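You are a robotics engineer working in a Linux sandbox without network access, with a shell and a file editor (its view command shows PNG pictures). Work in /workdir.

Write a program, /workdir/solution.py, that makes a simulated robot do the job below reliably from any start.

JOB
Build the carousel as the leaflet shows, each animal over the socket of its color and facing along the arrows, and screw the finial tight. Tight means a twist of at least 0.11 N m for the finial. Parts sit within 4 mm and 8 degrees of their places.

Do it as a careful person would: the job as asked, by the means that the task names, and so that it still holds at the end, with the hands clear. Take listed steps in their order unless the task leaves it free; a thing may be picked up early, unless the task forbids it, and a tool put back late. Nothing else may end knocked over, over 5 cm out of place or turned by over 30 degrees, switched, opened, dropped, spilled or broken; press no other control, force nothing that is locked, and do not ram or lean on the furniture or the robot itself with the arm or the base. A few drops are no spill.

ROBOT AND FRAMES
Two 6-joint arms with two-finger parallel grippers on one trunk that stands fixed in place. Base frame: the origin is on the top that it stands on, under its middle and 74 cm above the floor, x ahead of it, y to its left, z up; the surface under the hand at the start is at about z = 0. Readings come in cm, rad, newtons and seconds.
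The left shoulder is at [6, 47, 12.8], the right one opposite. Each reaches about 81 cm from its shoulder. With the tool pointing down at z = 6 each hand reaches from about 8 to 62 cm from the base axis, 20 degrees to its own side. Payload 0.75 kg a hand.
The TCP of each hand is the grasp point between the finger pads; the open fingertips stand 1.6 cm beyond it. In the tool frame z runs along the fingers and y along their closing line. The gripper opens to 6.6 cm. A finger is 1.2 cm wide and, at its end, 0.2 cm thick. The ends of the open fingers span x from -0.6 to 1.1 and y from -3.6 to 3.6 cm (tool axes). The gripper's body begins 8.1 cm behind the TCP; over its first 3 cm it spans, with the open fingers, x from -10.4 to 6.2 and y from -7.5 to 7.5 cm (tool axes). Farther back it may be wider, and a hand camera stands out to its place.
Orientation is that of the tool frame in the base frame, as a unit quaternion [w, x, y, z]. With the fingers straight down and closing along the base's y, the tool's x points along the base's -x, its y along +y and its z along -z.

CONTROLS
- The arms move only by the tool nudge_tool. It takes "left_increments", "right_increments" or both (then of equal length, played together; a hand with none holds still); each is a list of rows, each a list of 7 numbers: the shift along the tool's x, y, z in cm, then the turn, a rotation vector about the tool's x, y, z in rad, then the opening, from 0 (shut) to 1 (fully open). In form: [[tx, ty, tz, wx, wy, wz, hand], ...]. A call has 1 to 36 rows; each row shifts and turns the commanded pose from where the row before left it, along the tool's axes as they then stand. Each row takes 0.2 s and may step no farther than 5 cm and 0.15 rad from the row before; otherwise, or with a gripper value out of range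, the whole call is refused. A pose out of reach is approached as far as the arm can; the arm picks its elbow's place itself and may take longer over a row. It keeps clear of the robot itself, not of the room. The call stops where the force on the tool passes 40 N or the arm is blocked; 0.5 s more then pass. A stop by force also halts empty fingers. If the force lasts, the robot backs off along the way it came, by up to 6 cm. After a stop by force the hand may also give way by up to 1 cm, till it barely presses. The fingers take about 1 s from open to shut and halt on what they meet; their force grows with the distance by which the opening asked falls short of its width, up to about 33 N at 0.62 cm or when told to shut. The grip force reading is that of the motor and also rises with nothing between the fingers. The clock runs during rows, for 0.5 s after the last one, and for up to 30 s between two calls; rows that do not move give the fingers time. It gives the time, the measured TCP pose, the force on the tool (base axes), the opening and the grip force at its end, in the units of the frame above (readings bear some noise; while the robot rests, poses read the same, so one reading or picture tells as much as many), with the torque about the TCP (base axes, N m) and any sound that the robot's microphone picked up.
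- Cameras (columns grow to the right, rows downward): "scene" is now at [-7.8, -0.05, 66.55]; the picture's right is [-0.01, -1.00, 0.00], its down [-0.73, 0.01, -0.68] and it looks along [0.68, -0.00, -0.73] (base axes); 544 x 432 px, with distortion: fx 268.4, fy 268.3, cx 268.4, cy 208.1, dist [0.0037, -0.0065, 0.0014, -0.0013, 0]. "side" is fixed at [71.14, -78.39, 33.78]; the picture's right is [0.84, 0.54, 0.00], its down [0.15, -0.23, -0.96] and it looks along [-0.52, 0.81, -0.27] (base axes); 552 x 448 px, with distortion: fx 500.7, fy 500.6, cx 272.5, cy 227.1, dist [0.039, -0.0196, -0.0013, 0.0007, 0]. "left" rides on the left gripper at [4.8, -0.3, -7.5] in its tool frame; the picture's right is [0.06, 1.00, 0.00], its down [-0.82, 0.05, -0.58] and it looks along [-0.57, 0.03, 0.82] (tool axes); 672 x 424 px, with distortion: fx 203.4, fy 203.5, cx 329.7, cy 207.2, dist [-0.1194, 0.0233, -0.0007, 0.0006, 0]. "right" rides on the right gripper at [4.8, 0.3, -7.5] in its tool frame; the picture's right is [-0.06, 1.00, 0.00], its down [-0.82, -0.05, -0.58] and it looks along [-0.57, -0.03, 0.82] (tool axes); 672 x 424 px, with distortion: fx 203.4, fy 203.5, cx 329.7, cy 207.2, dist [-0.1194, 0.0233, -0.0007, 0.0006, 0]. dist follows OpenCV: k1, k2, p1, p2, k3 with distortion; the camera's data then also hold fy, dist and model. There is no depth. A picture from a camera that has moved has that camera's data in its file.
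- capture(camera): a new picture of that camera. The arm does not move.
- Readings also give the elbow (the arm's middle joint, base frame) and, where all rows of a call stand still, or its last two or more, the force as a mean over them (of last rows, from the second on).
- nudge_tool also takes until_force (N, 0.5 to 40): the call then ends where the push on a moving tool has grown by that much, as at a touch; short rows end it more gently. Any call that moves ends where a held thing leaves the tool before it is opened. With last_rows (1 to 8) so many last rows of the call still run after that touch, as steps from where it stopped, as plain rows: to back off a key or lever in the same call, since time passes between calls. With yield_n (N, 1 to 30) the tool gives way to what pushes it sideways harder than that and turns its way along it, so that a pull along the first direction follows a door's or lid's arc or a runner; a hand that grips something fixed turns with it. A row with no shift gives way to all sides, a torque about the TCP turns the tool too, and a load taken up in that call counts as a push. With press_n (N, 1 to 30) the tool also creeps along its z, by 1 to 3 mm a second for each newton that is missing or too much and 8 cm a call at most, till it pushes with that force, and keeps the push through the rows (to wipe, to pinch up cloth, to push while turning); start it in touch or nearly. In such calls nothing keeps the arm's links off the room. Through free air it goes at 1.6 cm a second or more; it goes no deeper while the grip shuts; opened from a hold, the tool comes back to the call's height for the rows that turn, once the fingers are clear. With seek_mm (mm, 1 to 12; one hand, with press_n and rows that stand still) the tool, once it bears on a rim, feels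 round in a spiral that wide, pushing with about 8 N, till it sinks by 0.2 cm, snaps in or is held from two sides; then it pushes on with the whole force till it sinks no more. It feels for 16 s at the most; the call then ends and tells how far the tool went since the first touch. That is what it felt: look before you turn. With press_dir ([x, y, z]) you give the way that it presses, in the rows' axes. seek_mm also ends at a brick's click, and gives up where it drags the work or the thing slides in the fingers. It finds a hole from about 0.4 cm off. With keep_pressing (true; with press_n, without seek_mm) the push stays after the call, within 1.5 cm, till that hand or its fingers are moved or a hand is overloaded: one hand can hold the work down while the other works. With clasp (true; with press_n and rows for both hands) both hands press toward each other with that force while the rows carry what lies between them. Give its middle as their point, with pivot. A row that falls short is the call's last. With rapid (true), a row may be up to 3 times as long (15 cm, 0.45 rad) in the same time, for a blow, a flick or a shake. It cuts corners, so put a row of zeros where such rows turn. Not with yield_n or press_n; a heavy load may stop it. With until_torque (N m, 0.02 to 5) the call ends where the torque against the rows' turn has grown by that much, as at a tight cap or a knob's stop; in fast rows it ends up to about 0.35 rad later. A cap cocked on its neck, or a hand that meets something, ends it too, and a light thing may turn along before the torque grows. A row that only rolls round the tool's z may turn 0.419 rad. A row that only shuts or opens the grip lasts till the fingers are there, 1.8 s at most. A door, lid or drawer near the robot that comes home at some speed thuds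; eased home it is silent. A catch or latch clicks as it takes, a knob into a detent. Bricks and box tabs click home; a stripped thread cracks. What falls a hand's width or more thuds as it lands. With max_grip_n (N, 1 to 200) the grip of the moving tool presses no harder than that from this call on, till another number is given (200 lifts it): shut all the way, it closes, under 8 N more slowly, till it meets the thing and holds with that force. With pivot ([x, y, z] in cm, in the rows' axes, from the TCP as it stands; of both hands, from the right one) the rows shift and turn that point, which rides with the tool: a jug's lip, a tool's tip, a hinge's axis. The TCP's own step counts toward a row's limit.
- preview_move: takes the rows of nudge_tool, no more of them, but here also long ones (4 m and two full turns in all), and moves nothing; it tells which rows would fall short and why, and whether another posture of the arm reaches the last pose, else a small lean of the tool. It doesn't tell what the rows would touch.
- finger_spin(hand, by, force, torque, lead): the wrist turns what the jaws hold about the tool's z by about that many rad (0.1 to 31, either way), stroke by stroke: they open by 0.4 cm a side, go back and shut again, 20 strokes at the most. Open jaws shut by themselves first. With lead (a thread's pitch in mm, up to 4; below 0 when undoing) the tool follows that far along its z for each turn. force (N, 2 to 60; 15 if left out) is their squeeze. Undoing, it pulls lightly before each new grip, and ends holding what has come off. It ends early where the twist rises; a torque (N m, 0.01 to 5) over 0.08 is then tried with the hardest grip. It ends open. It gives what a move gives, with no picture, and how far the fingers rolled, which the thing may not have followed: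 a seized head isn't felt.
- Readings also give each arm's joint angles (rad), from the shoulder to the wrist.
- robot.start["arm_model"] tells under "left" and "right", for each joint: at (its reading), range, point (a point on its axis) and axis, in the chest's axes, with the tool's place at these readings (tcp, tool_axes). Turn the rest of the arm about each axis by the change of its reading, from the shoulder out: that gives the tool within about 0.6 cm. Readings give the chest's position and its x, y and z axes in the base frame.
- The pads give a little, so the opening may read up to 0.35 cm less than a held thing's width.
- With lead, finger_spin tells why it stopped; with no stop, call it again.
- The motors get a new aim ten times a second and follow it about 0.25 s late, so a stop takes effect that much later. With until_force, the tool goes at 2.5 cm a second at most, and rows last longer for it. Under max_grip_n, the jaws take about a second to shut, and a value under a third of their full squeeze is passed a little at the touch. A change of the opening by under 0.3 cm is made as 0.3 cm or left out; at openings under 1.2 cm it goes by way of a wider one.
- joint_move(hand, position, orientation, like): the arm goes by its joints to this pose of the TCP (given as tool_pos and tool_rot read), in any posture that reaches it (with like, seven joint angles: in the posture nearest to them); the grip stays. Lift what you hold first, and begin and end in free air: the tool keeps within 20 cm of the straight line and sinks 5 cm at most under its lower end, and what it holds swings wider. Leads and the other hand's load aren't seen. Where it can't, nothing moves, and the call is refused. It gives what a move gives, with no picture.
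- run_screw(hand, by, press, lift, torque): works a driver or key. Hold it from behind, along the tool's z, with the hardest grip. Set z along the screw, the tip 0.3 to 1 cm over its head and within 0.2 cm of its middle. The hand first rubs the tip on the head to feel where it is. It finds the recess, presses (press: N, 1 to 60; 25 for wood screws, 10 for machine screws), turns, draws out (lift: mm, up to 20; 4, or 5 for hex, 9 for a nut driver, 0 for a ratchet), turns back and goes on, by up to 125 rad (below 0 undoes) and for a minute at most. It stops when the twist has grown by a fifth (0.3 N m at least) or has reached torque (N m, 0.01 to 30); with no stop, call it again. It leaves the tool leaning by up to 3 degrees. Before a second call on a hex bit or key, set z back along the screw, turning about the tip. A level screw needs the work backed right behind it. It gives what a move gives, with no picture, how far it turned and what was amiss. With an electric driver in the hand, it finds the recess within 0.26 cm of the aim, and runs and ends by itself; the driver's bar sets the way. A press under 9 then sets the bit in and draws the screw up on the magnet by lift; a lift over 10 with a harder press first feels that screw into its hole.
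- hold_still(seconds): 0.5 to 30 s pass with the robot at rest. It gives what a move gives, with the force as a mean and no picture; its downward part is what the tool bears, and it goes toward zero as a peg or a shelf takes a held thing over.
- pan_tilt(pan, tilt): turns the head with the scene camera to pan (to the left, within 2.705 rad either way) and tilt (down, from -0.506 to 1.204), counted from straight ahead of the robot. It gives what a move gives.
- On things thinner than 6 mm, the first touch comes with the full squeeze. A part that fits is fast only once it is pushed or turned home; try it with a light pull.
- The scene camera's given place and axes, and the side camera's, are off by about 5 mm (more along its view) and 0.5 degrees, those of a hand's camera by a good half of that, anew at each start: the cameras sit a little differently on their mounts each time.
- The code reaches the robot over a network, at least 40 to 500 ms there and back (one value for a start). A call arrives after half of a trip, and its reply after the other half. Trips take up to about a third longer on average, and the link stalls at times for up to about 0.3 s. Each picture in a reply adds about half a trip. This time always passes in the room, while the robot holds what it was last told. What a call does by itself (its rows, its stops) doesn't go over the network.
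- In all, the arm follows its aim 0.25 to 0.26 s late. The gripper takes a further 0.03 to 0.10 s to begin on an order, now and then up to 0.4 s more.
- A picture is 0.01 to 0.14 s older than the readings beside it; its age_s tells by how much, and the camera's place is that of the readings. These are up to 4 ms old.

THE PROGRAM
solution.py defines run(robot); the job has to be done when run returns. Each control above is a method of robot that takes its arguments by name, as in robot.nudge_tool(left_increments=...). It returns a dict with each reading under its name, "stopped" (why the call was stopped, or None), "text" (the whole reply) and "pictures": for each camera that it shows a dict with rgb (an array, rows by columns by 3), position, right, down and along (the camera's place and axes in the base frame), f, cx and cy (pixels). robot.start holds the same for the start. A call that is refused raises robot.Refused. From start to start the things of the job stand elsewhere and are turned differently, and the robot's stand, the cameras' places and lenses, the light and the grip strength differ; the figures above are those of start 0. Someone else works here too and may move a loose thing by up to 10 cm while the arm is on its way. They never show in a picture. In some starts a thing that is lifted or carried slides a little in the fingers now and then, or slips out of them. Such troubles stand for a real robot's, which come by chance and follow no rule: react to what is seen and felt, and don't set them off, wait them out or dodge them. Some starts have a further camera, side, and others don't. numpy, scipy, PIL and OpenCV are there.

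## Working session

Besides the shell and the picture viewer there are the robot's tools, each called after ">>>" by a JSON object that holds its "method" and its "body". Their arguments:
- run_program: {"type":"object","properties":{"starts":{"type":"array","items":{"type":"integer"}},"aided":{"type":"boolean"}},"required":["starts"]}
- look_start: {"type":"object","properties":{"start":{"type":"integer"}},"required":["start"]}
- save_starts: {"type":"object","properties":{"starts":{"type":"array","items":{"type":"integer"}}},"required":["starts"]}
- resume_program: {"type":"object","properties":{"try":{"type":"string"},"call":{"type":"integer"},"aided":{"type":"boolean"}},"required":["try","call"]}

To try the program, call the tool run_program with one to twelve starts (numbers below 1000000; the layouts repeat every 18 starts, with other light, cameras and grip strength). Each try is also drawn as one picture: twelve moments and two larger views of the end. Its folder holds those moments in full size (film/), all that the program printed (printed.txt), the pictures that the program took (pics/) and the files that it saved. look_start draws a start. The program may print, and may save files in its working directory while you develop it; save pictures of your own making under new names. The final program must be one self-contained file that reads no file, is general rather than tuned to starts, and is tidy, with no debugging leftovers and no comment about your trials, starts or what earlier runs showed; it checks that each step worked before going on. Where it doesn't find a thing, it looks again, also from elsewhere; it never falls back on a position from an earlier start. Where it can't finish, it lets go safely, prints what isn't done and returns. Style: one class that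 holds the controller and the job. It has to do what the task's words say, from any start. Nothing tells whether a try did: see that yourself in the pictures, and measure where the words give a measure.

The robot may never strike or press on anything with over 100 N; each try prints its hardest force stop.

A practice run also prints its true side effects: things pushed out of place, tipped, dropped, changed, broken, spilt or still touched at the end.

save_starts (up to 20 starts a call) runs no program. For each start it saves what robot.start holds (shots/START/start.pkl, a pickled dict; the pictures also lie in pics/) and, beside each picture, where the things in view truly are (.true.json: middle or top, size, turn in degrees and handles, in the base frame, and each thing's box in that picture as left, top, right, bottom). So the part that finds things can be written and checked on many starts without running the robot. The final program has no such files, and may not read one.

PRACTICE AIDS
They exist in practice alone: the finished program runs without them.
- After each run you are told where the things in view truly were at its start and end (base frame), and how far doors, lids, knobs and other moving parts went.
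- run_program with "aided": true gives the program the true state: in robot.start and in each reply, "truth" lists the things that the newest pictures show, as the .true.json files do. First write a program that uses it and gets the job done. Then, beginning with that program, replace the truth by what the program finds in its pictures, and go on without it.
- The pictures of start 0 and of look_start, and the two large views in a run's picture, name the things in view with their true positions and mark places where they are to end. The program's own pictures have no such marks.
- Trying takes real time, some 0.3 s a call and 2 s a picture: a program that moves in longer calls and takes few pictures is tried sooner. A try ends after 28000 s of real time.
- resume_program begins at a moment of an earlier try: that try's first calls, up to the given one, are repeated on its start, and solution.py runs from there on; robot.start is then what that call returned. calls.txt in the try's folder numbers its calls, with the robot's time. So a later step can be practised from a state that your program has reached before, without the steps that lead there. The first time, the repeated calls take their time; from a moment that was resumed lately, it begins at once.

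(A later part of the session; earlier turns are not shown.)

```bash
cd /workdir && ls && wc src/* && cat src/a_geom.py src/b_parts.py
```

```text
build.py
cal0.pkl
cal3.pkl
dbg.py
dev
ed.py
lib0.py
mock0.py
mont.py
o1.txt
o2.txt
o3.txt
pics
replay.py
runs
shots
solution.py
src
src_bak1
src_bak2
src_ok023
start0
t.py
t1.py
t10.py
t11.py
t12.py
t13.py
t14.py
t15.py
t16.py
t17.py
t18.py
t19.py
t2.py
t20.py
t21.py
t22.py
t23.py
t24.py
t25.py
t26.py
t27.py
t28.py
t29.py
t3.py
t30.py
t31.py
t32.py
t33.py
t34.py
t35.py
t36.py
t37.py
t38.py
t39.py
t4.py
t40.py
t41.py
t42.py
t5.py
t6.py
t7.py
t8.py
t9.py
trace.txt
v
  133   598  4437 src/a_geom.py
  232  1833 13965 src/b_parts.py
  375  2548 19233 src/c_vision.py
  342  2270 19527 src/d_motion.py
  195  1394 12105 src/e_find.py
  137  1134  9365 src/f_plan.py
  373  2303 20372 src/g_work.py
    8     9   126 src/z_run.py
 1795 12089 99130 total
"""Builds the toy carousel with two arms, guided by the head and hand cameras.

Lengths are in cm and angles in rad. Poses are 4x4 matrices, alone or in stacks.
"""
from collections import Counter
from contextlib import suppress
from functools import cache
from itertools import chain, product
from types import SimpleNamespace

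import cv2
import numpy as np
from scipy.optimize import least_squares
from scipy.spatial import ConvexHull
from scipy.spatial.transform import Rotation

# ------------------------------------------------------------------ geometry

X, Y, Z = 0, 1, 2
DEG = np.pi / 180
UP = np.array([0.0, 0.0, 1.0])


def turn(axis, angle):
    angle = np.asarray(angle, float)
    pose = np.tile(np.eye(4), angle.shape + (1, 1))
    i, j = (axis + 1) % 3, (axis + 2) % 3
    pose[..., i, i] = pose[..., j, j] = np.cos(angle)
    pose[..., j, i] = np.sin(angle)
    pose[..., i, j] = -np.sin(angle)
    return pose


def shift(offset):
    offset = np.asarray(offset, float)
    pose = np.tile(np.eye(4), offset.shape[:-1] + (1, 1))
    pose[..., :3, 3] = offset
    return pose


def twist(step):
    """The pose given by a shift and a rotation vector."""
    pose = shift(step[:3])
    pose[:3, :3] = Rotation.from_rotvec(step[3:6]).as_matrix()
    return pose


def untwist(pose):
    return np.r_[pose[:3, 3], Rotation.from_matrix(pose[:3, :3]).as_rotvec()]


def inverse(pose):
    result = np.array(pose)
    result[..., :3, :3] = np.swapaxes(pose[..., :3, :3], -1, -2)
    result[..., :3, 3:] = -result[..., :3, :3] @ pose[..., :3, 3:]
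    return result


def carry(pose, points):
    return np.asarray(points, float) @ np.swapaxes(pose[..., :3, :3], -1, -2) + pose[..., None, :3, 3]


def spot_of(pose, point):
    return pose[..., :3, :3] @ np.asarray(point, float) + pose[..., :3, 3]


def length(vectors):
    return np.linalg.norm(vectors, axis=-1)


def unit(vectors):
    return vectors / (length(vectors)[..., None] + 1e-12)


def wrap(angle):
    return (angle + np.pi) % (2 * np.pi) - np.pi


def heading(vector):
    return np.arctan2(vector[..., 1], vector[..., 0])


def lean_of(pose):
    return np.arccos(np.clip(pose[..., 2, 2], -1, 1))


def aim(azimuth, tilt, roll=np.pi):
    """A tool pointing down, then tilted toward an azimuth. At roll pi the camera is on top."""
    return turn(Z, azimuth) @ turn(Y, np.pi - np.asarray(tilt)) @ turn(Z, roll)


# ---------------------------------------------------------------- kinematics

UPPER_ARM, FOREARM, HAND = (5.955, 0, 30), 30.0, 19.99
UPPER_LENGTH, UPPER_BEND = np.hypot(5.955, 30), np.arctan2(5.955, 30)
LOWEST = np.array([-3.05, -1.81, 0.035, -3.05, 0.12, -3.05])
HIGHEST = np.array([3.05, 1.22, 3.1, 3.05, 2.199, 3.05])
WRIST_REACH = 60.0
CAMERA_MOUNT = {"left": shift([4.75, -0.28, -7.54]) @ turn(Z, -3.46 * DEG) @ turn(Y, -35 * DEG) @ turn(Z, 90 * DEG),
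                "right": shift([4.75, 0.28, -7.54]) @ turn(Z, 3.46 * DEG) @ turn(Y, -35 * DEG) @ turn(Z, 90 * DEG)}


def forward(joints):
    """The tool's pose, counted from the shoulder."""
    q = np.moveaxis(joints, -1, 0)
    return (turn(Z, q[0]) @ turn(Y, q[1]) @ shift(UPPER_ARM) @ turn(Y, q[2]) @ shift(FOREARM * UP)
            @ turn(Z, q[3]) @ turn(Y, q[4]) @ turn(Z, q[5]) @ shift(HAND * UP))


def bend(radius, height):
    """Shoulder and elbow angles that bring the wrist to a radius and a height."""
    cosine = (radius ** 2 + height ** 2 - UPPER_LENGTH ** 2 - FOREARM ** 2) / (2 * UPPER_LENGTH * FOREARM)
    elbow = np.arccos(np.clip(cosine, -1, 1))
    inner = np.arctan2(FOREARM * np.sin(elbow), UPPER_LENGTH + FOREARM * np.cos(elbow))
    return np.arctan2(radius, height) - inner - UPPER_BEND, elbow + UPPER_BEND


def unbend(joints):
    """The wrist's radius and height."""
    upper, fore = joints[..., 1] + UPPER_BEND, joints[..., 1] + joints[..., 2]
    return UPPER_LENGTH * np.sin(upper) + FOREARM * np.sin(fore), UPPER_LENGTH * np.cos(upper) + FOREARM * np.cos(fore)


def backward(pose):
    """Joint angles for a tool pose counted from the shoulder; a pose out of reach stretches the arm."""
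    wrist = spot_of(pose, -HAND * UP)
    waist = heading(wrist)
    shoulder, elbow = bend(length(wrist[..., :2]), wrist[..., 2])
    rest = inverse(turn(Z, waist) @ turn(Y, shoulder + elbow)) @ pose
    return np.stack([waist, shoulder, elbow, heading(rest[..., :3, 2]), lean_of(rest),
                     np.arctan2(rest[..., 2, 1], -rest[..., 2, 0])], -1)


# ------------------------------------------------------------------- the kit
# The world's origin lies on the table under the mast, with the axes of the work board.
# A part's origin is the lower end of its bore, with z along the bore and x toward an animal's nose.

BOARD_TOP, BASE_TOP, MAST_TOP = 1.2, 3.4, 20.3
SOCKET_CIRCLE, SOCKET_FLOOR, SOCKET_TOP, BORE = 5.8, 0.8, 2.2, 0.475
SOCKET_PAINTS = ("blue", "pink", "green", "yellow")


def lathe(profile, middle=(0, 0, 0), sides=28):
    """The corners of a convex turned piece, from (radius, height) pairs."""
    angles = np.arange(sides) * 2 * np.pi / sides
    return np.array([(r * np.cos(a), r * np.sin(a), z) for r, z in profile for a in angles]) + middle


def barrel(radius, height, chamfer, sides=28):
    return lathe([(radius - chamfer, 0), (radius, chamfer), (radius, height - chamfer), (radius - chamfer, height)], sides=sides)


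def slab(profile, thickness=1.6):
    return np.array([(x, y, z) for x, z in profile for y in (-thickness / 2, thickness / 2)])


def block(low, high):
    return np.array(list(product(*zip(low, high))), float)


def solid(corners, rounded=False, pose=np.eye(4)):
    """The box or upright cylinder around some corners, for keeping clear of them."""
    low, high = corners.min(0), corners.max(0)
    return SimpleNamespace(pose=pose @ shift((low + high) / 2), half=(high - low) / 2, rounded=rounded)


def rim(paint, height, facing, middle=(0, 0, 0), radius=BORE, beyond=None):
    """The edge of a bore that opens upward (facing 1) or downward (-1); `beyond` is the height of its other end."""
    ring = lathe([(radius, 0)], middle, 24)
    return SimpleNamespace(paint=paint, facing=facing, points=ring + np.outer(height, UP),
                           beyond=None if beyond is None else ring + np.outer(beyond, UP))


def through(paint, height):
    """Both edges of a bore that runs right through a part."""
    return [rim(paint, 0, -1, beyond=height), rim(paint, height, 1, beyond=0)]


def make_shape(name, coats, grips=(), rims=(), rounded=True, two_ended=False, patch=None, count=1):
    """`coats` lists the convex pieces by paint; a grip is a width, its middle, its direction and a cost."""
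    pieces = [piece for coat in coats.values() for piece in coat]
    corners = np.concatenate(pieces)
    return SimpleNamespace(name=name, count=count, area=ConvexHull(corners).area / 4 if grips else 0,
                           coats=coats, patch=patch or next(iter(coats)), pieces=pieces, corners=corners,
                           middle=(corners.min(0) + corners.max(0)) / 2, height=corners[:, 2].max(),
                           radius=length(corners[:, :2]).max(), grips=grips, rims=rims, rounded=rounded,
                           two_ended=two_ended)


def across(width, heights):
    """Grips across the bore, the better the earlier."""
    return [(width, (0, 0, height), np.eye(4), 0.15 * k) for k, height in enumerate(heights)]


def spool(name, paint, radius, height, chamfer, heights, **traits):
    return make_shape(name, {paint: [barrel(radius, height, chamfer)]}, across(2 * radius, heights),
                      through(paint, height), two_ended=True, **traits)


def animal(name, paint, profile, pieces, ends):
    """A figure sawn to a profile; `ends` are pairs of profile points by which it can be taken while it lies flat."""
    profile, grips = np.array(profile), across(1.6, (1.5, 2.0))
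    for first, second in np.array(ends):
        (x, z), (dx, dz) = (first + second) / 2, second - first
        grips.append((np.hypot(dx, dz), (x, 0, z), turn(Y, -np.arctan2(dz, dx)) @ turn(Z, np.pi / 2), 2.5))
    back = profile[(np.abs(profile[:, 0]) < 1.3) & (profile[:, 1] > 2) & (profile[:, 1] < 3.1)]
    top = np.interp(lathe([(BORE, 0)], sides=24)[:, 0], *back[back[:, 0].argsort()].T)
    return make_shape(name, {paint: [slab(profile[list(piece)]) for piece in pieces]}, grips,
                      through(paint, top), rounded=False)


def socket_spot(paint):
    return spot_of(turn(Z, SOCKET_PAINTS.index(paint) * np.pi / 2), (SOCKET_CIRCLE, 0, 0))


BOARD = make_shape("board", {"board": [block((-12, -42, BOARD_TOP), (19, 42, BOARD_TOP))]})
BASE = make_shape("base", {"purple": [lathe([(8.5, BOARD_TOP), (8.5, 2.6), (1.6, BASE_TOP)], sides=64)]})
MAST = make_shape("mast", {"steel": [lathe([(0.4, BASE_TOP), (0.4, 19.6), (0.3, MAST_TOP)])]})
WASHER = spool("washer", "brass", 1.6, 0.4, 0.08, (0.2,), patch="yellow")
PLATFORM = make_shape("platform", {"wood": [barrel(8.2, SOCKET_FLOOR, 0.1, 64), lathe([(1.4, SOCKET_FLOOR), (1.4, 3.0)])],
                                   **{paint: [lathe([(1.0, SOCKET_FLOOR), (1.0, SOCKET_TOP)], socket_spot(paint))]
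                                      for paint in SOCKET_PAINTS}}, across(2.8, (2.1,)),
                      [*through("wood", 3.0), *(rim(paint, SOCKET_TOP, 1, socket_spot(paint), 0.42) for paint in SOCKET_PAINTS)])
SOCKETS = {paint: make_shape("socket", {paint: [lathe([(1.0, SOCKET_FLOOR), (1.0, SOCKET_TOP)])]},
                             rims=[rim(paint, SOCKET_TOP, 1, radius=0.42)]) for paint in SOCKET_PAINTS}
TEAL_DRUM = spool("teal drum", "teal", 1.5, 3.6, 0.15, (1.8, 2.6, 1.0))
YELLOW_DRUM = spool("yellow drum", "yellow", 1.5, 3.6, 0.15, (1.8, 2.6, 1.0))
POLE = make_shape("pole", {"white": [barrel(0.4, 9.2, 0.1)]}, across(0.8, (6.0, 7.5, 4.6)), two_ended=True, count=4)
SHORT_BEAD = spool("short bead", "red", 0.95, 1.2, 0.25, (0.6, 0.85), count=2)
LONG_BEAD = spool("long bead", "purple", 0.95, 2.8, 0.2, (1.4, 2.0), count=2)
CANOPY = make_shape("canopy", {"striped": [lathe([(8.8, 0), (8.8, 0.85), (1.3, 2.6)], sides=48)],
                               "red": [lathe([(1.3, 2.6), (1.3, 4.2)])]},
                    across(2.6, (3.5, 3.8)), through("red", 4.2), patch="red")
RING = spool("crown ring", "blue", 1.4, 1.2, 0.2, (0.6, 0.85))
FINIAL = make_shape("finial", {"orange": [lathe([(0.92, 0), (1.33, 0.35), (1.45, 1.0), (1.46, 1.5), (1.32, 2.0),
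                                                 (1.04, 2.4), (0.65, 2.65), (0.2, 2.8)])]},
                    across(2.9, (1.3,)), [rim("orange", 0, -1, radius=0.43)])
RABBIT = animal("rabbit", "pink",
                [(-1.8, 0), (1.55, 0), (1.7, 1.3), (2.45, 1.55), (2.5, 2.0), (2.2, 2.35), (1.9, 2.65), (1.55, 3.8), (1.1, 3.8),
                 (1.0, 2.65), (0.6, 2.2), (-0.8, 2.35), (-1.65, 1.75), (-2.1, 1.2), (-2.6, 1.1), (-2.6, 0.6), (-2.05, 0.5)],
                [(0, 1, 2, 10, 11, 12, 13, 16), (2, 3, 4, 5, 6, 9, 10), (6, 7, 8, 9), (13, 14, 15, 16)],
                [((-2.6, 1.3), (2.5, 1.3)), ((-0.3, 0), (-0.3, 2.35))])
DUCK = animal("duck", "yellow",
              [(-1.6, 0), (1.4, 0), (2.1, 0.65), (2.05, 1.45), (1.65, 2.05), (2.05, 2.55), (2.55, 2.75), (2.05, 3.1), (1.85, 3.5),
               (1.2, 3.7), (0.7, 3.3), (0.75, 2.15), (-1.25, 2.1), (-2.3, 2.5), (-2.55, 2.5), (-2.35, 0.8)],
              [(0, 1, 2, 3, 4, 11, 12, 15), (4, 5, 7, 8, 9, 10, 11), (5, 6, 7), (12, 13, 14, 15)],
              [((-2.55, 2.4), (2.55, 2.4)), ((-0.4, 0), (-0.4, 2.15))])
WHALE = animal("whale", "blue",
               [(-1.0, 0), (1.95, 0), (2.6, 0.6), (2.55, 1.75), (1.95, 2.55), (0.8, 2.75), (-0.65, 2.25), (-1.4, 1.6), (-1.75, 2.05),
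                (-1.4, 2.9), (-2.05, 2.8), (-2.55, 3.0), (-2.45, 2.05), (-2.05, 0.65)],
               [(0, 1, 2, 3, 4, 5, 6, 7, 13), (7, 8, 12, 13), (8, 10, 11, 12), (8, 9, 10)],
               [((-2.55, 1.8), (2.6, 1.8)), ((0.9, 0), (0.9, 2.75))])
SNAIL = animal("snail", "green",
               [(-2.35, 0), (1.85, 0), (2.25, 0.45), (2.25, 1.6), (2.65, 1.95), (2.45, 2.45), (1.7, 2.55), (1.45, 2.05), (1.5, 1.05),
                (1.2, 0.85), (1.0, 2.1), (0.4, 2.9), (-0.5, 3.05), (-1.45, 2.55), (-1.8, 1.55), (-1.65, 0.45)],
               [(9, 10, 11, 12, 13, 14, 15), (0, 1, 2, 8, 9, 15), (2, 3, 7, 8), (3, 4, 5, 6, 7)],
               [((-1.8, 1.8), (2.65, 1.8)), ((-0.3, 0), (-0.3, 3.05))])
SMALL_PARTS = (WASHER, TEAL_DRUM, YELLOW_DRUM, SHORT_BEAD, LONG_BEAD, RABBIT, DUCK, SNAIL, WHALE, RING, FINIAL)
PARTS = (*SMALL_PARTS, PLATFORM, CANOPY, POLE)
LEAFLET = carry(shift([20.8, 0, 0]) @ turn(Y, -60 * DEG), list(product(np.linspace(0, 30, 7), np.linspace(-21, 22, 9), (-0.5, 0))))
WASHER_SPOT = (-8.5, 12.5, 2.0)
RACK_SPOTS = [(x, 36.5, BOARD_TOP) for x in (-5.5, 0.5, 6.5, 12.5)]
FLOORS = [solid(block((-99, -99, -9), (99, 99, 0))), solid(block((-12, -42, -1), (19, 42, BOARD_TOP)))]
FIXTURES = [solid(lathe([(8.5, 0), (8.5, 2.9)]), True), solid(lathe([(5, 0), (5, BASE_TOP)]), True), solid(MAST.corners, True),
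            solid(block((-7.6, 35.3, 0), (14.6, 37.7, 3.2))), solid(block((-9.1, 10.2, 0), (-7.9, 14.8, 2.0))),
            solid(block((0, -21, -0.5), (30, 22, 0)), pose=shift([20.8, 0, 0]) @ turn(Y, -60 * DEG)),
            *(solid(block((8.3, -2, 0), (9.6, 2, 2.2)), pose=turn(Z, k * np.pi / 2 + np.pi / 4)) for k in range(4))]

# ---------------------------------------------------------------- the gripper

# sections of a finger: z, x from and to, y from and to (counted from half the opening)
FINGER = np.array([(-8.0, -2.5, 2.8, 0.7, 3.0), (-6.0, -2.5, 2.8, 0.7, 2.6), (-4.0, -1.9, 2.1, 0.55, 1.8),
                   (-2.0, -1.25, 1.6, 0.3, 1.1), (0.0, -0.6, 1.1, 0.05, 0.4), (1.6, -0.25, 0.9, 0.0, 0.22)])
WIDEST = 6.6


def finger_balls():
    balls = []
    for z in (1.48, 0.9, 0.3, -0.4, -1.2, -2.1, -3.1, -4.2, -5.5, -7.0):
        back, front, inner, outer = (np.interp(z, FINGER[:, 0], FINGER[:, k]) for k in range(1, 5))
        radius = (outer - inner) / 2
        count = 3 if z > 0.5 else 4
        balls += [(x, inner + radius, z, radius) for x in np.linspace(back + radius, front - radius, count)]
    return np.array(balls)


FINGER_BALLS = finger_balls()
BODY_BALLS = np.array([(x, y, -9.8, 2.1) for x in (-1.6, 1.6) for y in np.linspace(-6.1, 6.1, 6)]
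                      + [(4.8, y, z, 1.6) for y in (-0.4, 0.4) for z in (-7.7, -9.5)]
                      + [(x, y, z, 1.6) for x in (-7, -10.1) for y in (-1.1, 1.1) for z in (-10.5, -12.6)]
                      + [(-4.5, 0, -12, 2.5)] + [(0, 0, z, 4.2) for z in (-13, -16.5, -20)])


def hand_balls(opening):
    """Balls (x, y, z, radius) that cover the gripper."""
    finger = FINGER_BALLS + [0, opening / 2, 0, 0]
    return np.concatenate([finger, finger * [1, -1, 1, 1], BODY_BALLS])


def finger_pieces(opening):
    rings = [np.array([(x, y + opening / 2, z) for x in (back, front) for y in (inner, outer)])
             for z, back, front, inner, outer in FINGER]
    return [np.concatenate(pair) * [1, side, 1] for pair in zip(rings, rings[1:]) for side in (1, -1)]


def distance(solids, points, horizon=9.0):
    """How far points are from the solids, up to a horizon."""
    flat = points.reshape(-1, 3)
    nearest = np.full(len(flat), horizon)
    low, high = flat.min(0, initial=np.inf), flat.max(0, initial=-np.inf)
    for body in solids:
        middle, extent = body.pose[:3, 3], np.abs(body.pose[:3, :3]) @ body.half + horizon
        if np.all((middle + extent > low) & (middle - extent < high)):
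            near = np.flatnonzero(np.abs(flat[:, 1] - middle[1]) < extent[1])
            near = near[(np.abs(flat[near, 0] - middle[0]) < extent[0]) & (np.abs(flat[near, 2] - middle[2]) < extent[2])]
            local = np.abs((flat[near] - middle) @ body.pose[:3, :3])
            gaps = np.c_[length(local[:, :2]), local[:, 2]] - body.half[::2] if body.rounded else local - body.half
            nearest[near] = np.minimum(nearest[near], length(np.maximum(gaps, 0)) + np.minimum(gaps.max(1), 0))
    return nearest.reshape(points.shape[:-1])


# points between the pads (x and z of the tool), each with its cost
PINCHES = ((0.35, 1.0, 0.0), (0.3, 0.35, 0.1), (0.35, 1.25, 0.5), (0.05, 1.4, 2.5), (0.6, 1.4, 2.5))
SLACK = 1.3  # how much wider than a part the fingers open


@cache
def holds_of(name):
    """The ways to hold a part: its pose in the tool's frame, the width held, a cost, and a cost for threading it so."""
    shape = next(shape for shape in PARTS if shape.name == name)
    tilts = np.arange(-90, 90, 7.5) * DEG if shape.two_ended else np.arange(-180, 180, 7.5) * DEG
    sides = np.arange(24) * 15 * DEG if shape is PLATFORM else (0,) if shape.rounded else (0, np.pi)
    hulls = [ConvexHull(piece).equations for piece in shape.pieces]
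    found = []
    for (width, middle, way, cost), (x, z, extra), side in product(shape.grips, PINCHES[:5 if shape is WASHER else 3], sides):
        tools, balls = shift(middle) @ way @ aim(side, tilts) @ shift([-x, 0, -z]), hand_balls(width + 0.2)
        points = carry(tools, balls[:, :3])
        gaps = np.min([(points @ hull[:, :3].T + hull[:, 3]).max(2) for hull in hulls], 0) - balls[:, 3]
        for tool in tools[np.all(gaps > np.where(balls[:, 2] < -8, 0.5, 0.0), 1)]:
            slant = np.arccos(unit(spot_of(tool, (4.75, 0, -7.54)))[2]) / DEG
            found.append((inverse(tool), width, cost + extra, ((slant - 10) / 12) ** 2 if slant < 42 else np.inf))
    return SimpleNamespace(**dict(zip(("poses", "widths", "costs", "threading"), map(np.array, zip(*found)))))


def twins(shape):
    """The turns of a part that leave it the same."""
    if not shape.rounded or shape is PLATFORM:
        return np.eye(4)[None]
    spins = turn(Z, np.arange(24) * 15 * DEG)
    return np.r_[spins, shift(shape.height * UP) @ turn(Y, np.pi) @ spins] if shape.two_ended else spins


def misplacement(shape, pose, seat):
    """How far a part is from a seat: sideways, upward, and by what angle."""
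    gap = spot_of(pose, shape.middle) - spot_of(seat, shape.middle)
    if not shape.rounded:
        angle = length(untwist(inverse(seat) @ pose)[3:])
    else:
        angle = np.arccos(min(1.0, abs(pose[2, 2]))) if shape.two_ended else lean_of(pose)
    return length(gap[:2]), gap[2], angle


def sits(shape, pose, seat):
    aside, above, angle = misplacement(shape, pose, seat)
    return aside < 0.7 and above < 0.6 and angle < (8 if shape.rounded else 5) * DEG
```

```bash
cd /workdir && cat src/d_motion.py
```

```text
# ---------------------------------------------------------------- the builder

PLAY = np.array([0.0035, 0.013, 0.008, 0.006, 0.006, 0.006])
PARKED = np.array([0.0, -0.75, 2.15, 0.0, 1.3, 0.0])
REGRASP = 5.0  # what it costs to set a part down on the way
# target on the board (y toward the arm's side), azimuth from the arm's own (toward its side), tilt, roll
CALIBRATION_VIEWS = (((4, 33), 0, 5, 0), ((4, 28), 0, 25, 80), ((0, 0), 0, 15, 0), ((0, 0), 0, 35, 90),
                     ((0, 0), 25, 40, 180), ((0, 0), -25, 40, 180), ((0, 0), 0, 30, -90), ((-6, 14), 0, 0, -40))
STEPS = ((WASHER, None), (PLATFORM, None), (TEAL_DRUM, None), (YELLOW_DRUM, None),
         *((POLE, socket) for socket in SOCKET_PAINTS),
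         (SHORT_BEAD, "yellow"), (SHORT_BEAD, "pink"), (LONG_BEAD, "green"), (LONG_BEAD, "blue"),
         (RABBIT, "pink"), (DUCK, "yellow"), (SNAIL, "green"), (WHALE, "blue"), (CANOPY, None), (RING, None), (FINIAL, None))
# how a part may have slid between the pads: along the tool's x and z, and about its y
SLIPS = ((0, 0, 0), (0, 0, 0.15), (0, 0, -0.15), (0.35, 0.35, 0), (-0.35, 0.35, 0), (0, 0, 0.35), (0, 0, -0.35))
SEARCH_SPOTS = [(x, y * side, 2.0) for side in (1, -1) for x, y in ((-8, 8), (9, 9), (8, 30), (-16, 28))]
LOOKING_HEIGHT = 8.0  # keeps a searching hand above whatever may lie on the table unnoticed
FIRST_TURN = 42 * DEG  # enough for the finial to catch the thread
TWIST = 0.14  # N m at which the finial counts as tight, with a margin over the 0.11 asked for
PROBES = np.r_[np.zeros((1, 3)), lathe([(0.11, 0)], sides=6)[[0, 3, 1, 4, 2, 5]], lathe([(0.22, 0)], sides=11)]
PROBE_ROUNDS = (PROBES[[0, 0, 1, 2]], PROBES[:7], PROBES[[0, 7, 12, 9, 14, 16, 10]], PROBES[[0, 8, 13, 11, 15, 17]])
EMPTY = 0.25  # shut fingers that read less than this hold nothing
MOVES = 20  # how many moves one step may take


class Setback(Exception):
    """A step went wrong in a way that a fresh look and another try may mend."""


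class CarouselBuilder:
    """Holds the arms' controller, what is known of the scene, and the job."""

    def __init__(self, robot):
        self.robot = robot
        self.arms = [SimpleNamespace(name=name, side=side, shoulder=shift([6, 47 * side, 12.8]), base=None,
                                     offsets=np.zeros(6), mount=CAMERA_MOUNT[name], gain=np.ones(3), opening=WIDEST,
                                     sag=np.array([0, 0, 0.01, 0, 0, 0]), load=None, parked=False, adrift=True)
                     for name, side in (("left", 1), ("right", -1))]
        self.read(robot.start)
        for arm in self.arms:
            arm.base, arm.command = arm.shoulder, arm.reading
        self.fixtures, self.things = [], []
        self.head_gain, self.to_world = np.ones(3), np.eye(4)
        self.shunned = []  # tool poses in which taking a part has failed
        self.tight = False

    # ---- moving the arms

    def read(self, reply):
        for arm in self.arms:
            w, x, y, z = reply[arm.name + "_tool_rot"]
            pose = shift(reply[arm.name + "_tool_pos"])
            pose[:3, :3] = Rotation.from_quat([x, y, z, w]).as_matrix()
            arm.reading = backward(inverse(arm.shoulder) @ pose)
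            arm.joints = arm.reading + arm.offsets
            arm.width, arm.posture = reply[arm.name + "_width"], reply[arm.name + "_joint angles"]
        return reply

    @staticmethod
    def tool(arm, joints=None):
        return arm.base @ forward(arm.joints if joints is None else joints)

    @staticmethod
    def solve(arm, poses):
        """Joint angles for tool poses, and how far each stays within the arm's limits (below 0: outside)."""
        local = inverse(arm.base) @ poses
        joints = backward(local)
        joints[..., 5] = wrap(joints[..., 5] - arm.offsets[5]) + arm.offsets[5]
        read = joints - arm.offsets
        room = np.minimum(read - LOWEST, HIGHEST - read).min(-1)
        room = np.minimum(room, (read[..., 2] - UPPER_BEND - 0.2) / 2)
        return joints, np.minimum(room, (WRIST_REACH - length(spot_of(local, -HAND * UP))) / 10)

    def drive(self, arm, commands, speed, **options):
        """Sends joint commands as rows of tool steps, at most `speed` cm each."""
        corners = np.vstack([arm.command, commands])
        marks = np.linspace(0, len(corners) - 1, 40 * len(corners))
        dense = np.stack([np.interp(marks, np.arange(len(corners)), column) for column in corners.T], 1)
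        poses = forward(dense)
        turns = np.arccos(np.clip((np.einsum("nij,nij->n", poses[1:, :3, :3], poses[:-1, :3, :3]) - 1) / 2, -1, 1))
        effort = np.max([length(np.diff(poses[:, :3, 3], axis=0)) / speed, turns / min(0.14, 0.07 * speed),
                         np.abs(np.diff(dense, axis=0)).max(1) / 0.16], 0)
        effort = np.r_[0, np.cumsum(effort + 1e-9)]
        marks = np.linspace(0, effort[-1], int(effort[-1]) + 2)
        waypoints = np.stack([np.interp(marks, effort, column) for column in dense.T], 1)
        self.play(arm, waypoints[1:], **options)

    def play(self, arm, commands, **options):
        """Sends joint commands, one a row."""
        arm.parked = False
        for first in range(0, len(commands), 36):
            poses = forward(np.vstack([arm.command, commands[first:first + 36]]))
            rows = [[*map(float, untwist(step)), float(arm.opening / WIDEST)] for step in inverse(poses[:-1]) @ poses[1:]]
            reply = self.read(self.robot.nudge_tool(**{arm.name + "_increments": rows}, **options))
            arm.command = commands[first + len(rows) - 1]
            if reply["stopped"] or "out of reach" in reply["text"] or np.abs(wrap(arm.reading - arm.command)).max() > 0.2:
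                arm.command, arm.adrift = arm.reading, True
                raise Setback(f"the {arm.name} arm stopped: {reply['stopped'] or 'short of its goal'}")

    def anchor(self, arm):
        """Gives the arm an absolute aim where it stands, so that its command is known exactly."""
        joints = np.clip(arm.reading - arm.sag, LOWEST, HIGHEST)
        pose = arm.shoulder @ forward(joints)
        x, y, z, w = Rotation.from_matrix(pose[:3, :3]).as_quat().tolist()
        with suppress(self.robot.Refused):
            reply = self.read(self.robot.joint_move(hand=arm.name, position=pose[:3, 3].tolist(), orientation=[w, x, y, z],
                                                    like=list(map(float, arm.posture))))
            arm.command, arm.adrift = joints, bool(reply["stopped"])

    def glide(self, arm, path, speed=1.0, free=True, **options):
        """Follows joint angles, leading each joint by its play; in free air, also learns how the joints sag."""
        if arm.adrift:
            self.anchor(arm)
        reached, command, ways, commands = arm.joints, arm.command, np.zeros(6), []
        for goal in np.atleast_2d(path):
            moving = np.abs(goal - reached) > 0.0012
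            ways = np.where(moving, np.sign(goal - reached), ways)
            command = np.where(moving, goal - arm.offsets - arm.sag + ways * PLAY, command)
            reached = np.where(moving, goal, reached)
            commands.append(np.clip(command, LOWEST, HIGHEST))
        self.drive(arm, commands, speed, **options)
        if free:
            sag = np.clip(arm.reading - arm.command + ways * PLAY, -0.04, 0.04)
            arm.sag = np.where(ways != 0, sag, arm.sag)

    def line(self, arm, goal, start=None, joints=None):
        """Joint angles along the tool's straight way to a pose."""
        start = self.tool(arm) if start is None else start
        step = untwist(inverse(start) @ goal)
        count = int(length(step[:3]) / 1.5 + length(step[3:]) / 0.1) + 1
        path = self.solve(arm, np.array([start @ twist(step * k / count) for k in range(1, count + 1)]))[0]
        path[:, 5] = np.unwrap(np.r_[(arm.joints if joints is None else joints)[5], path[:, 5]])[1:]
        return path

    def slide(self, arm, goal, speed=1.0, tolerance=None):
        """Moves straight to a pose; with a tolerance, corrects until the tool is read there."""
        self.glide(arm, self.line(arm, goal), speed)
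        for _ in range(4 if tolerance else 0):
            start = self.tool(arm)[:3, 3]
            miss = length(goal[:3, 3] - start)
            if miss < tolerance:
                break
            self.glide(arm, self.line(arm, goal)[-1])
            if miss > max(0.6, 4 * length(self.tool(arm)[:3, 3] - start)):
                raise Setback(f"something is in the way of the {arm.name} hand")

    def rise(self, arm, height):
        """Lifts the tool straight up, as far as the arm reaches."""
        goals = shift(np.outer(np.linspace(height, 0.5, 8), UP)) @ self.tool(arm)
        reached = self.solve(arm, goals)[1] > 0
        if reached.any():
            self.slide(arm, goals[reached.argmax()], speed=1.5)

    def grip(self, arm, opening, **options):
        arm.opening = float(np.clip(opening, 0, WIDEST))
        self.play(arm, np.tile(arm.command, (2, 1)), **options)

    # ---- keeping clear

    def solids(self, without=None, floors=True):
        result = self.fixtures + FLOORS * floors
        for thing in self.things:
            if thing is without:
                continue
            if thing.sure or thing.shape.rounded:
                result += [solid(piece, thing.shape.rounded, thing.pose) for piece in thing.shape.pieces]
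            else:
                result.append(solid(lathe([(3, 0), (3, 4)]), True, thing.pose))
        return result

    def clearance(self, arm, joints, balls, solids):
        return self.gaps(arm, joints, balls, solids).min(-1)

    def gaps(self, arm, joints, balls, solids, horizon=9.0):
        """How far the forearm, and balls that ride with the tool, stay from the solids."""
        poses = self.tool(arm, joints)
        elbow = spot_of(arm.base @ turn(Z, joints[..., 0]) @ turn(Y, joints[..., 1]), UPPER_ARM)
        wrist = spot_of(poses, -HAND * UP)
        forearm = wrist[..., None, :] + np.linspace(0.1, 0.7, 6)[:, None] * (elbow - wrist)[..., None, :]
        points = np.concatenate([carry(poses, balls[:, :3]), forearm], -2)
        return distance(solids, points, horizon) - np.r_[balls[:, 3], np.full(6, 4.0)]

    def bulk(self, arm):
        """Balls that cover the gripper and what it holds."""
        if arm.load is None:
            return hand_balls(max(arm.opening, arm.width))
        shape = arm.load.shape
        points = np.concatenate([shape.middle + (shape.corners[::2] - shape.middle) * scale for scale in (1, 0.66, 0.33)])
        return np.vstack([hand_balls(arm.width), np.c_[carry(arm.hold, points), np.full(len(points), 0.1)]])

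    def raised(self, arm, joints, rise, radius):
        """Joint angles that lift the tool and draw the wrist in, turning the tool as little as can be."""
        now, height = unbend(joints)
        height = min(height + rise, 50)
        inward = now - min(now, radius, np.sqrt((WRIST_REACH - 1) ** 2 - height ** 2))
        step = spot_of(turn(Z, joints[0]), (-inward, 0, height - unbend(joints)[1]))
        result = joints + wrap(backward(shift(step) @ forward(joints)) - joints)
        return np.clip(result, LOWEST + arm.offsets + 0.03, HIGHEST + arm.offsets - 0.03)

    def travel(self, arm, goal, margin=2.0, opening=None):
        """Gets the other arm out of the way and goes to joint angles; a new opening is taken once there is room for it."""
        for other in self.arms:
            if other is not arm and not other.parked:
                self.park(other)
        if opening and self.clearance(arm, arm.joints, hand_balls(opening), self.solids()) > 0.4:
            arm.opening = opening
        self.cross(arm, goal, margin)
        if opening and arm.opening != opening:
            self.grip(arm, opening)

    def cross(self, arm, goal, margin):
        """Goes to joint angles by the lowest way that keeps a margin from everything."""
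        balls, solids, ends = self.bulk(arm), self.solids(arm.load), (arm.joints, goal)
        gaps = self.clearance(arm, np.array(ends), balls, solids)
        tips = self.tool(arm, np.array(ends))[:, :3, 3]
        best = (-np.inf, None)
        for level, radius in ((0, 60), (10, 60), (16, 60), (24, 60), (29, 60), (24, 36), (34, 40), (40, 26)):
            way = [[self.raised(arm, end, max(0, level - tip[2]) * share, 60 + (radius - 60) * (share > 1 - 1e-6))
                    for share in (0.25, 0.5, 0.75, 1)] for end, tip in zip(ends, tips)]
            corners = [ends[0], *way[0], *way[1][::-1], goal] if level else ends
            path = np.concatenate([np.linspace(a, b, int(np.abs(b - a) @ [40, 40, 35, 12, 14, 8]) + 2)[1:]
                                   for a, b in zip(corners, corners[1:])])
            away = length(self.tool(arm, path)[:, None, :3, 3] - tips)
            needed = np.minimum(margin, (gaps - 0.25 + 0.12 * away).min(1))
            spare = (self.clearance(arm, path, balls, solids) - needed).min()
            best = max(best, (spare, path), key=lambda option: option[0])
            if spare >= 0:
                break
        self.glide(arm, best[1], speed=3.0 if arm.load else 4.0)

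    def park(self, arm):
        self.cross(arm, PARKED, 3.0)
        arm.parked = True

    # ---- calibration

    def look(self, arm):
        picture = self.robot.capture(camera=arm.name)["pictures"][arm.name]
        reading = backward(inverse(arm.shoulder) @ picture_pose(picture) @ inverse(CAMERA_MOUNT[arm.name]))
        arm.view = self.hand_view(arm, picture, reading, arm.width)
        return arm.view

    def hand_view(self, arm, picture, reading, width):
        tool = self.tool(arm, reading + arm.offsets)
        view = make_view(picture, tool @ arm.mount, arm.gain)
        view.tool, view.reading = tool, reading
        fingers, dark = silhouette(view, finger_pieces(width), tool), (view.hsv[..., 2] < 0.3) & (view.hsv[..., 1] < 0.5)
        view.free = ~widen(~widen(~fingers, 3) | widen(fingers, 6) & dark, 2)
        return view

    def viewpoint(self, arm, target, attitude, span, angle=14 * DEG):
        """Tool poses that show a target just beyond the fingertips, `span` from the camera."""
        ahead = arm.mount[:3, 3] + span * np.array([-np.sin(angle), 0, np.cos(angle)])
        return shift(target) @ attitude @ shift(-ahead)

    def bearing(self, arm, spot):
        return heading(np.asarray(spot)[..., :2] - arm.base[:2, 3])

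    def find_board(self):
        """Finds the work board with the head camera and makes it the world's frame."""
        for pan, tilt in ((0, 1.0), (0, 0.8), (0.4, 0.9), (-0.4, 0.9)):
            self.robot.pan_tilt(pan=pan, tilt=tilt)
            picture = self.robot.capture(camera="scene")["pictures"]["scene"]
            view = make_view(picture, picture_pose(picture), np.ones(3))
            for blob in find_blobs(view, "purple", 600)[:3]:
                guess = shift(np.r_[ground(view, [centroid(blob)], 2.2)[0, :2], 0])
                self.head_gain = self.balance([view], guess)
                view = make_view(picture, view.pose, self.head_gain)
                step, share = align([(view, BOARD), (view, BASE)],
                                    lambda x: [inverse(view.pose @ twist(x[3:])) @ guess @ twist([*x[:2], 0, 0, 0, x[2]])] * 2,
                                    [3, 3, 0.2] + [0.4] * 3 + [0.006] * 3, (16, 10, 6, 4, 3, 2))
                if share > 0.5:
                    return guess @ twist([*step[:2], 0, 0, 0, step[2]])
        raise Setback("the work board is not in view")

    @staticmethod
    def balance(views, board):
        """Color gains that give the board its own color."""
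        samples = np.concatenate([view.picture["rgb"][silhouette(view, BOARD.pieces, board) & view.free][::7] for view in views])
        samples = samples[(np.ptp(samples, axis=1) < 0.4 * samples.max(1)) & (samples.max(1) < 185)]
        return BOARD_COLOR * 255 / np.median(samples, 0)

    def calibrate(self, arm):
        """Finds the joints' offsets and the camera's true mount from pictures of the board."""
        views = []
        for (x, y), azimuth, tilt, roll in CALIBRATION_VIEWS:
            target = (x, y * arm.side, 2.6)
            attitude = aim(self.bearing(arm, target) + azimuth * DEG * arm.side, (tilt + np.arange(0, 25, 4)) * DEG, roll * DEG)
            joints, room = self.solve(arm, self.viewpoint(arm, target, attitude, np.array(36 if y == 0 else 28)))
            usable = (room > 0.05) & (self.clearance(arm, joints, self.bulk(arm), self.solids()) > 4)
            if usable.any():
                self.travel(arm, joints[usable.argmax()], margin=5)
                views.append(self.look(arm))
        arm.gain = self.balance(views, np.eye(4))
        views = [self.hand_view(arm, view.picture, view.reading, arm.width) for view in views]
        readings, base = np.array([view.reading for view in views]), arm.base
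        spread = np.r_[[0.04] * 6, 0.8, 0.8, 0.25, [0.002] * 3, [0.3] * 3, [0.006] * 3]

        def cameras(x):
            return base @ twist(x[6:12]) @ forward(readings + x[:6]) @ CAMERA_MOUNT[arm.name] @ twist(x[12:])

        values = np.zeros(len(spread))
        for _ in range(3):
            marks = {}
            for k, (view, camera) in enumerate(zip(views, cameras(values))):
                view.pose = camera
                expected, blobs = silhouette(view, BASE.pieces, np.eye(4)) & view.free, find_blobs(view, "purple", 2500)
                if blobs and 0.6 < blobs[0].sum() / max(1, expected.sum()) < 1.6:
                    marks[k] = project(view, [BASE.middle])[0] + centroid(blobs[0]) - centroid(expected)
            if len(marks) < 3:
                raise Setback(f"the {arm.name} camera does not show the base")
            values = least_squares(lambda x: np.r_[x / spread, np.concatenate(
                [pixels(views[k], spot_of(inverse(cameras(x)[k]), BASE.middle)) - mark for k, mark in marks.items()]) / 3],
                values, loss="soft_l1").x
        values, share = align([(view, shape) for view in views for shape in (BOARD, BASE)],
                              lambda x: np.repeat(inverse(cameras(x)), 2, 0), spread, (14, 9, 6, 4, 3, 2, 2), values)
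        if share < 0.45:
            raise Setback(f"the {arm.name} camera's pictures do not fit the board")
        arm.offsets, arm.base = values[:6], base @ twist(values[6:12])
        arm.mount, arm.joints = CAMERA_MOUNT[arm.name] @ twist(values[12:]), arm.reading + values[:6]
        return share

    def prepare(self):
        """Clears the view, finds the board and calibrates both arms."""
        for arm in self.arms:
            self.slide(arm, shift([-3, 0, 32 - self.tool(arm)[2, 3]]) @ self.tool(arm), speed=4)
            self.glide(arm, [np.r_[0, arm.joints[1:]], PARKED], speed=4)
            arm.parked = True
        self.things = []
        self.to_world = to_world = inverse(self.find_board())
        self.fixtures = FIXTURES + [solid(lathe([(6, 0), (6, 7)]), True, to_world),
                                    solid(block((-8, -3, 0), (3, 3, 70)), False, to_world)]
        for arm in self.arms:
            arm.base = to_world @ arm.shoulder
            self.fixtures.append(solid(lathe([(12, -12.8), (12, -10.5)]), True, arm.base))
            self.fixtures.append(solid(lathe([(10.6, -12.8), (10.6, 3)]), True, arm.base))
        for spot in RACK_SPOTS:
            self.note(POLE, shift(spot), True)
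        self.note(WASHER, shift(WASHER_SPOT), True)
        for arm in self.arms:
            self.calibrate(arm)
```

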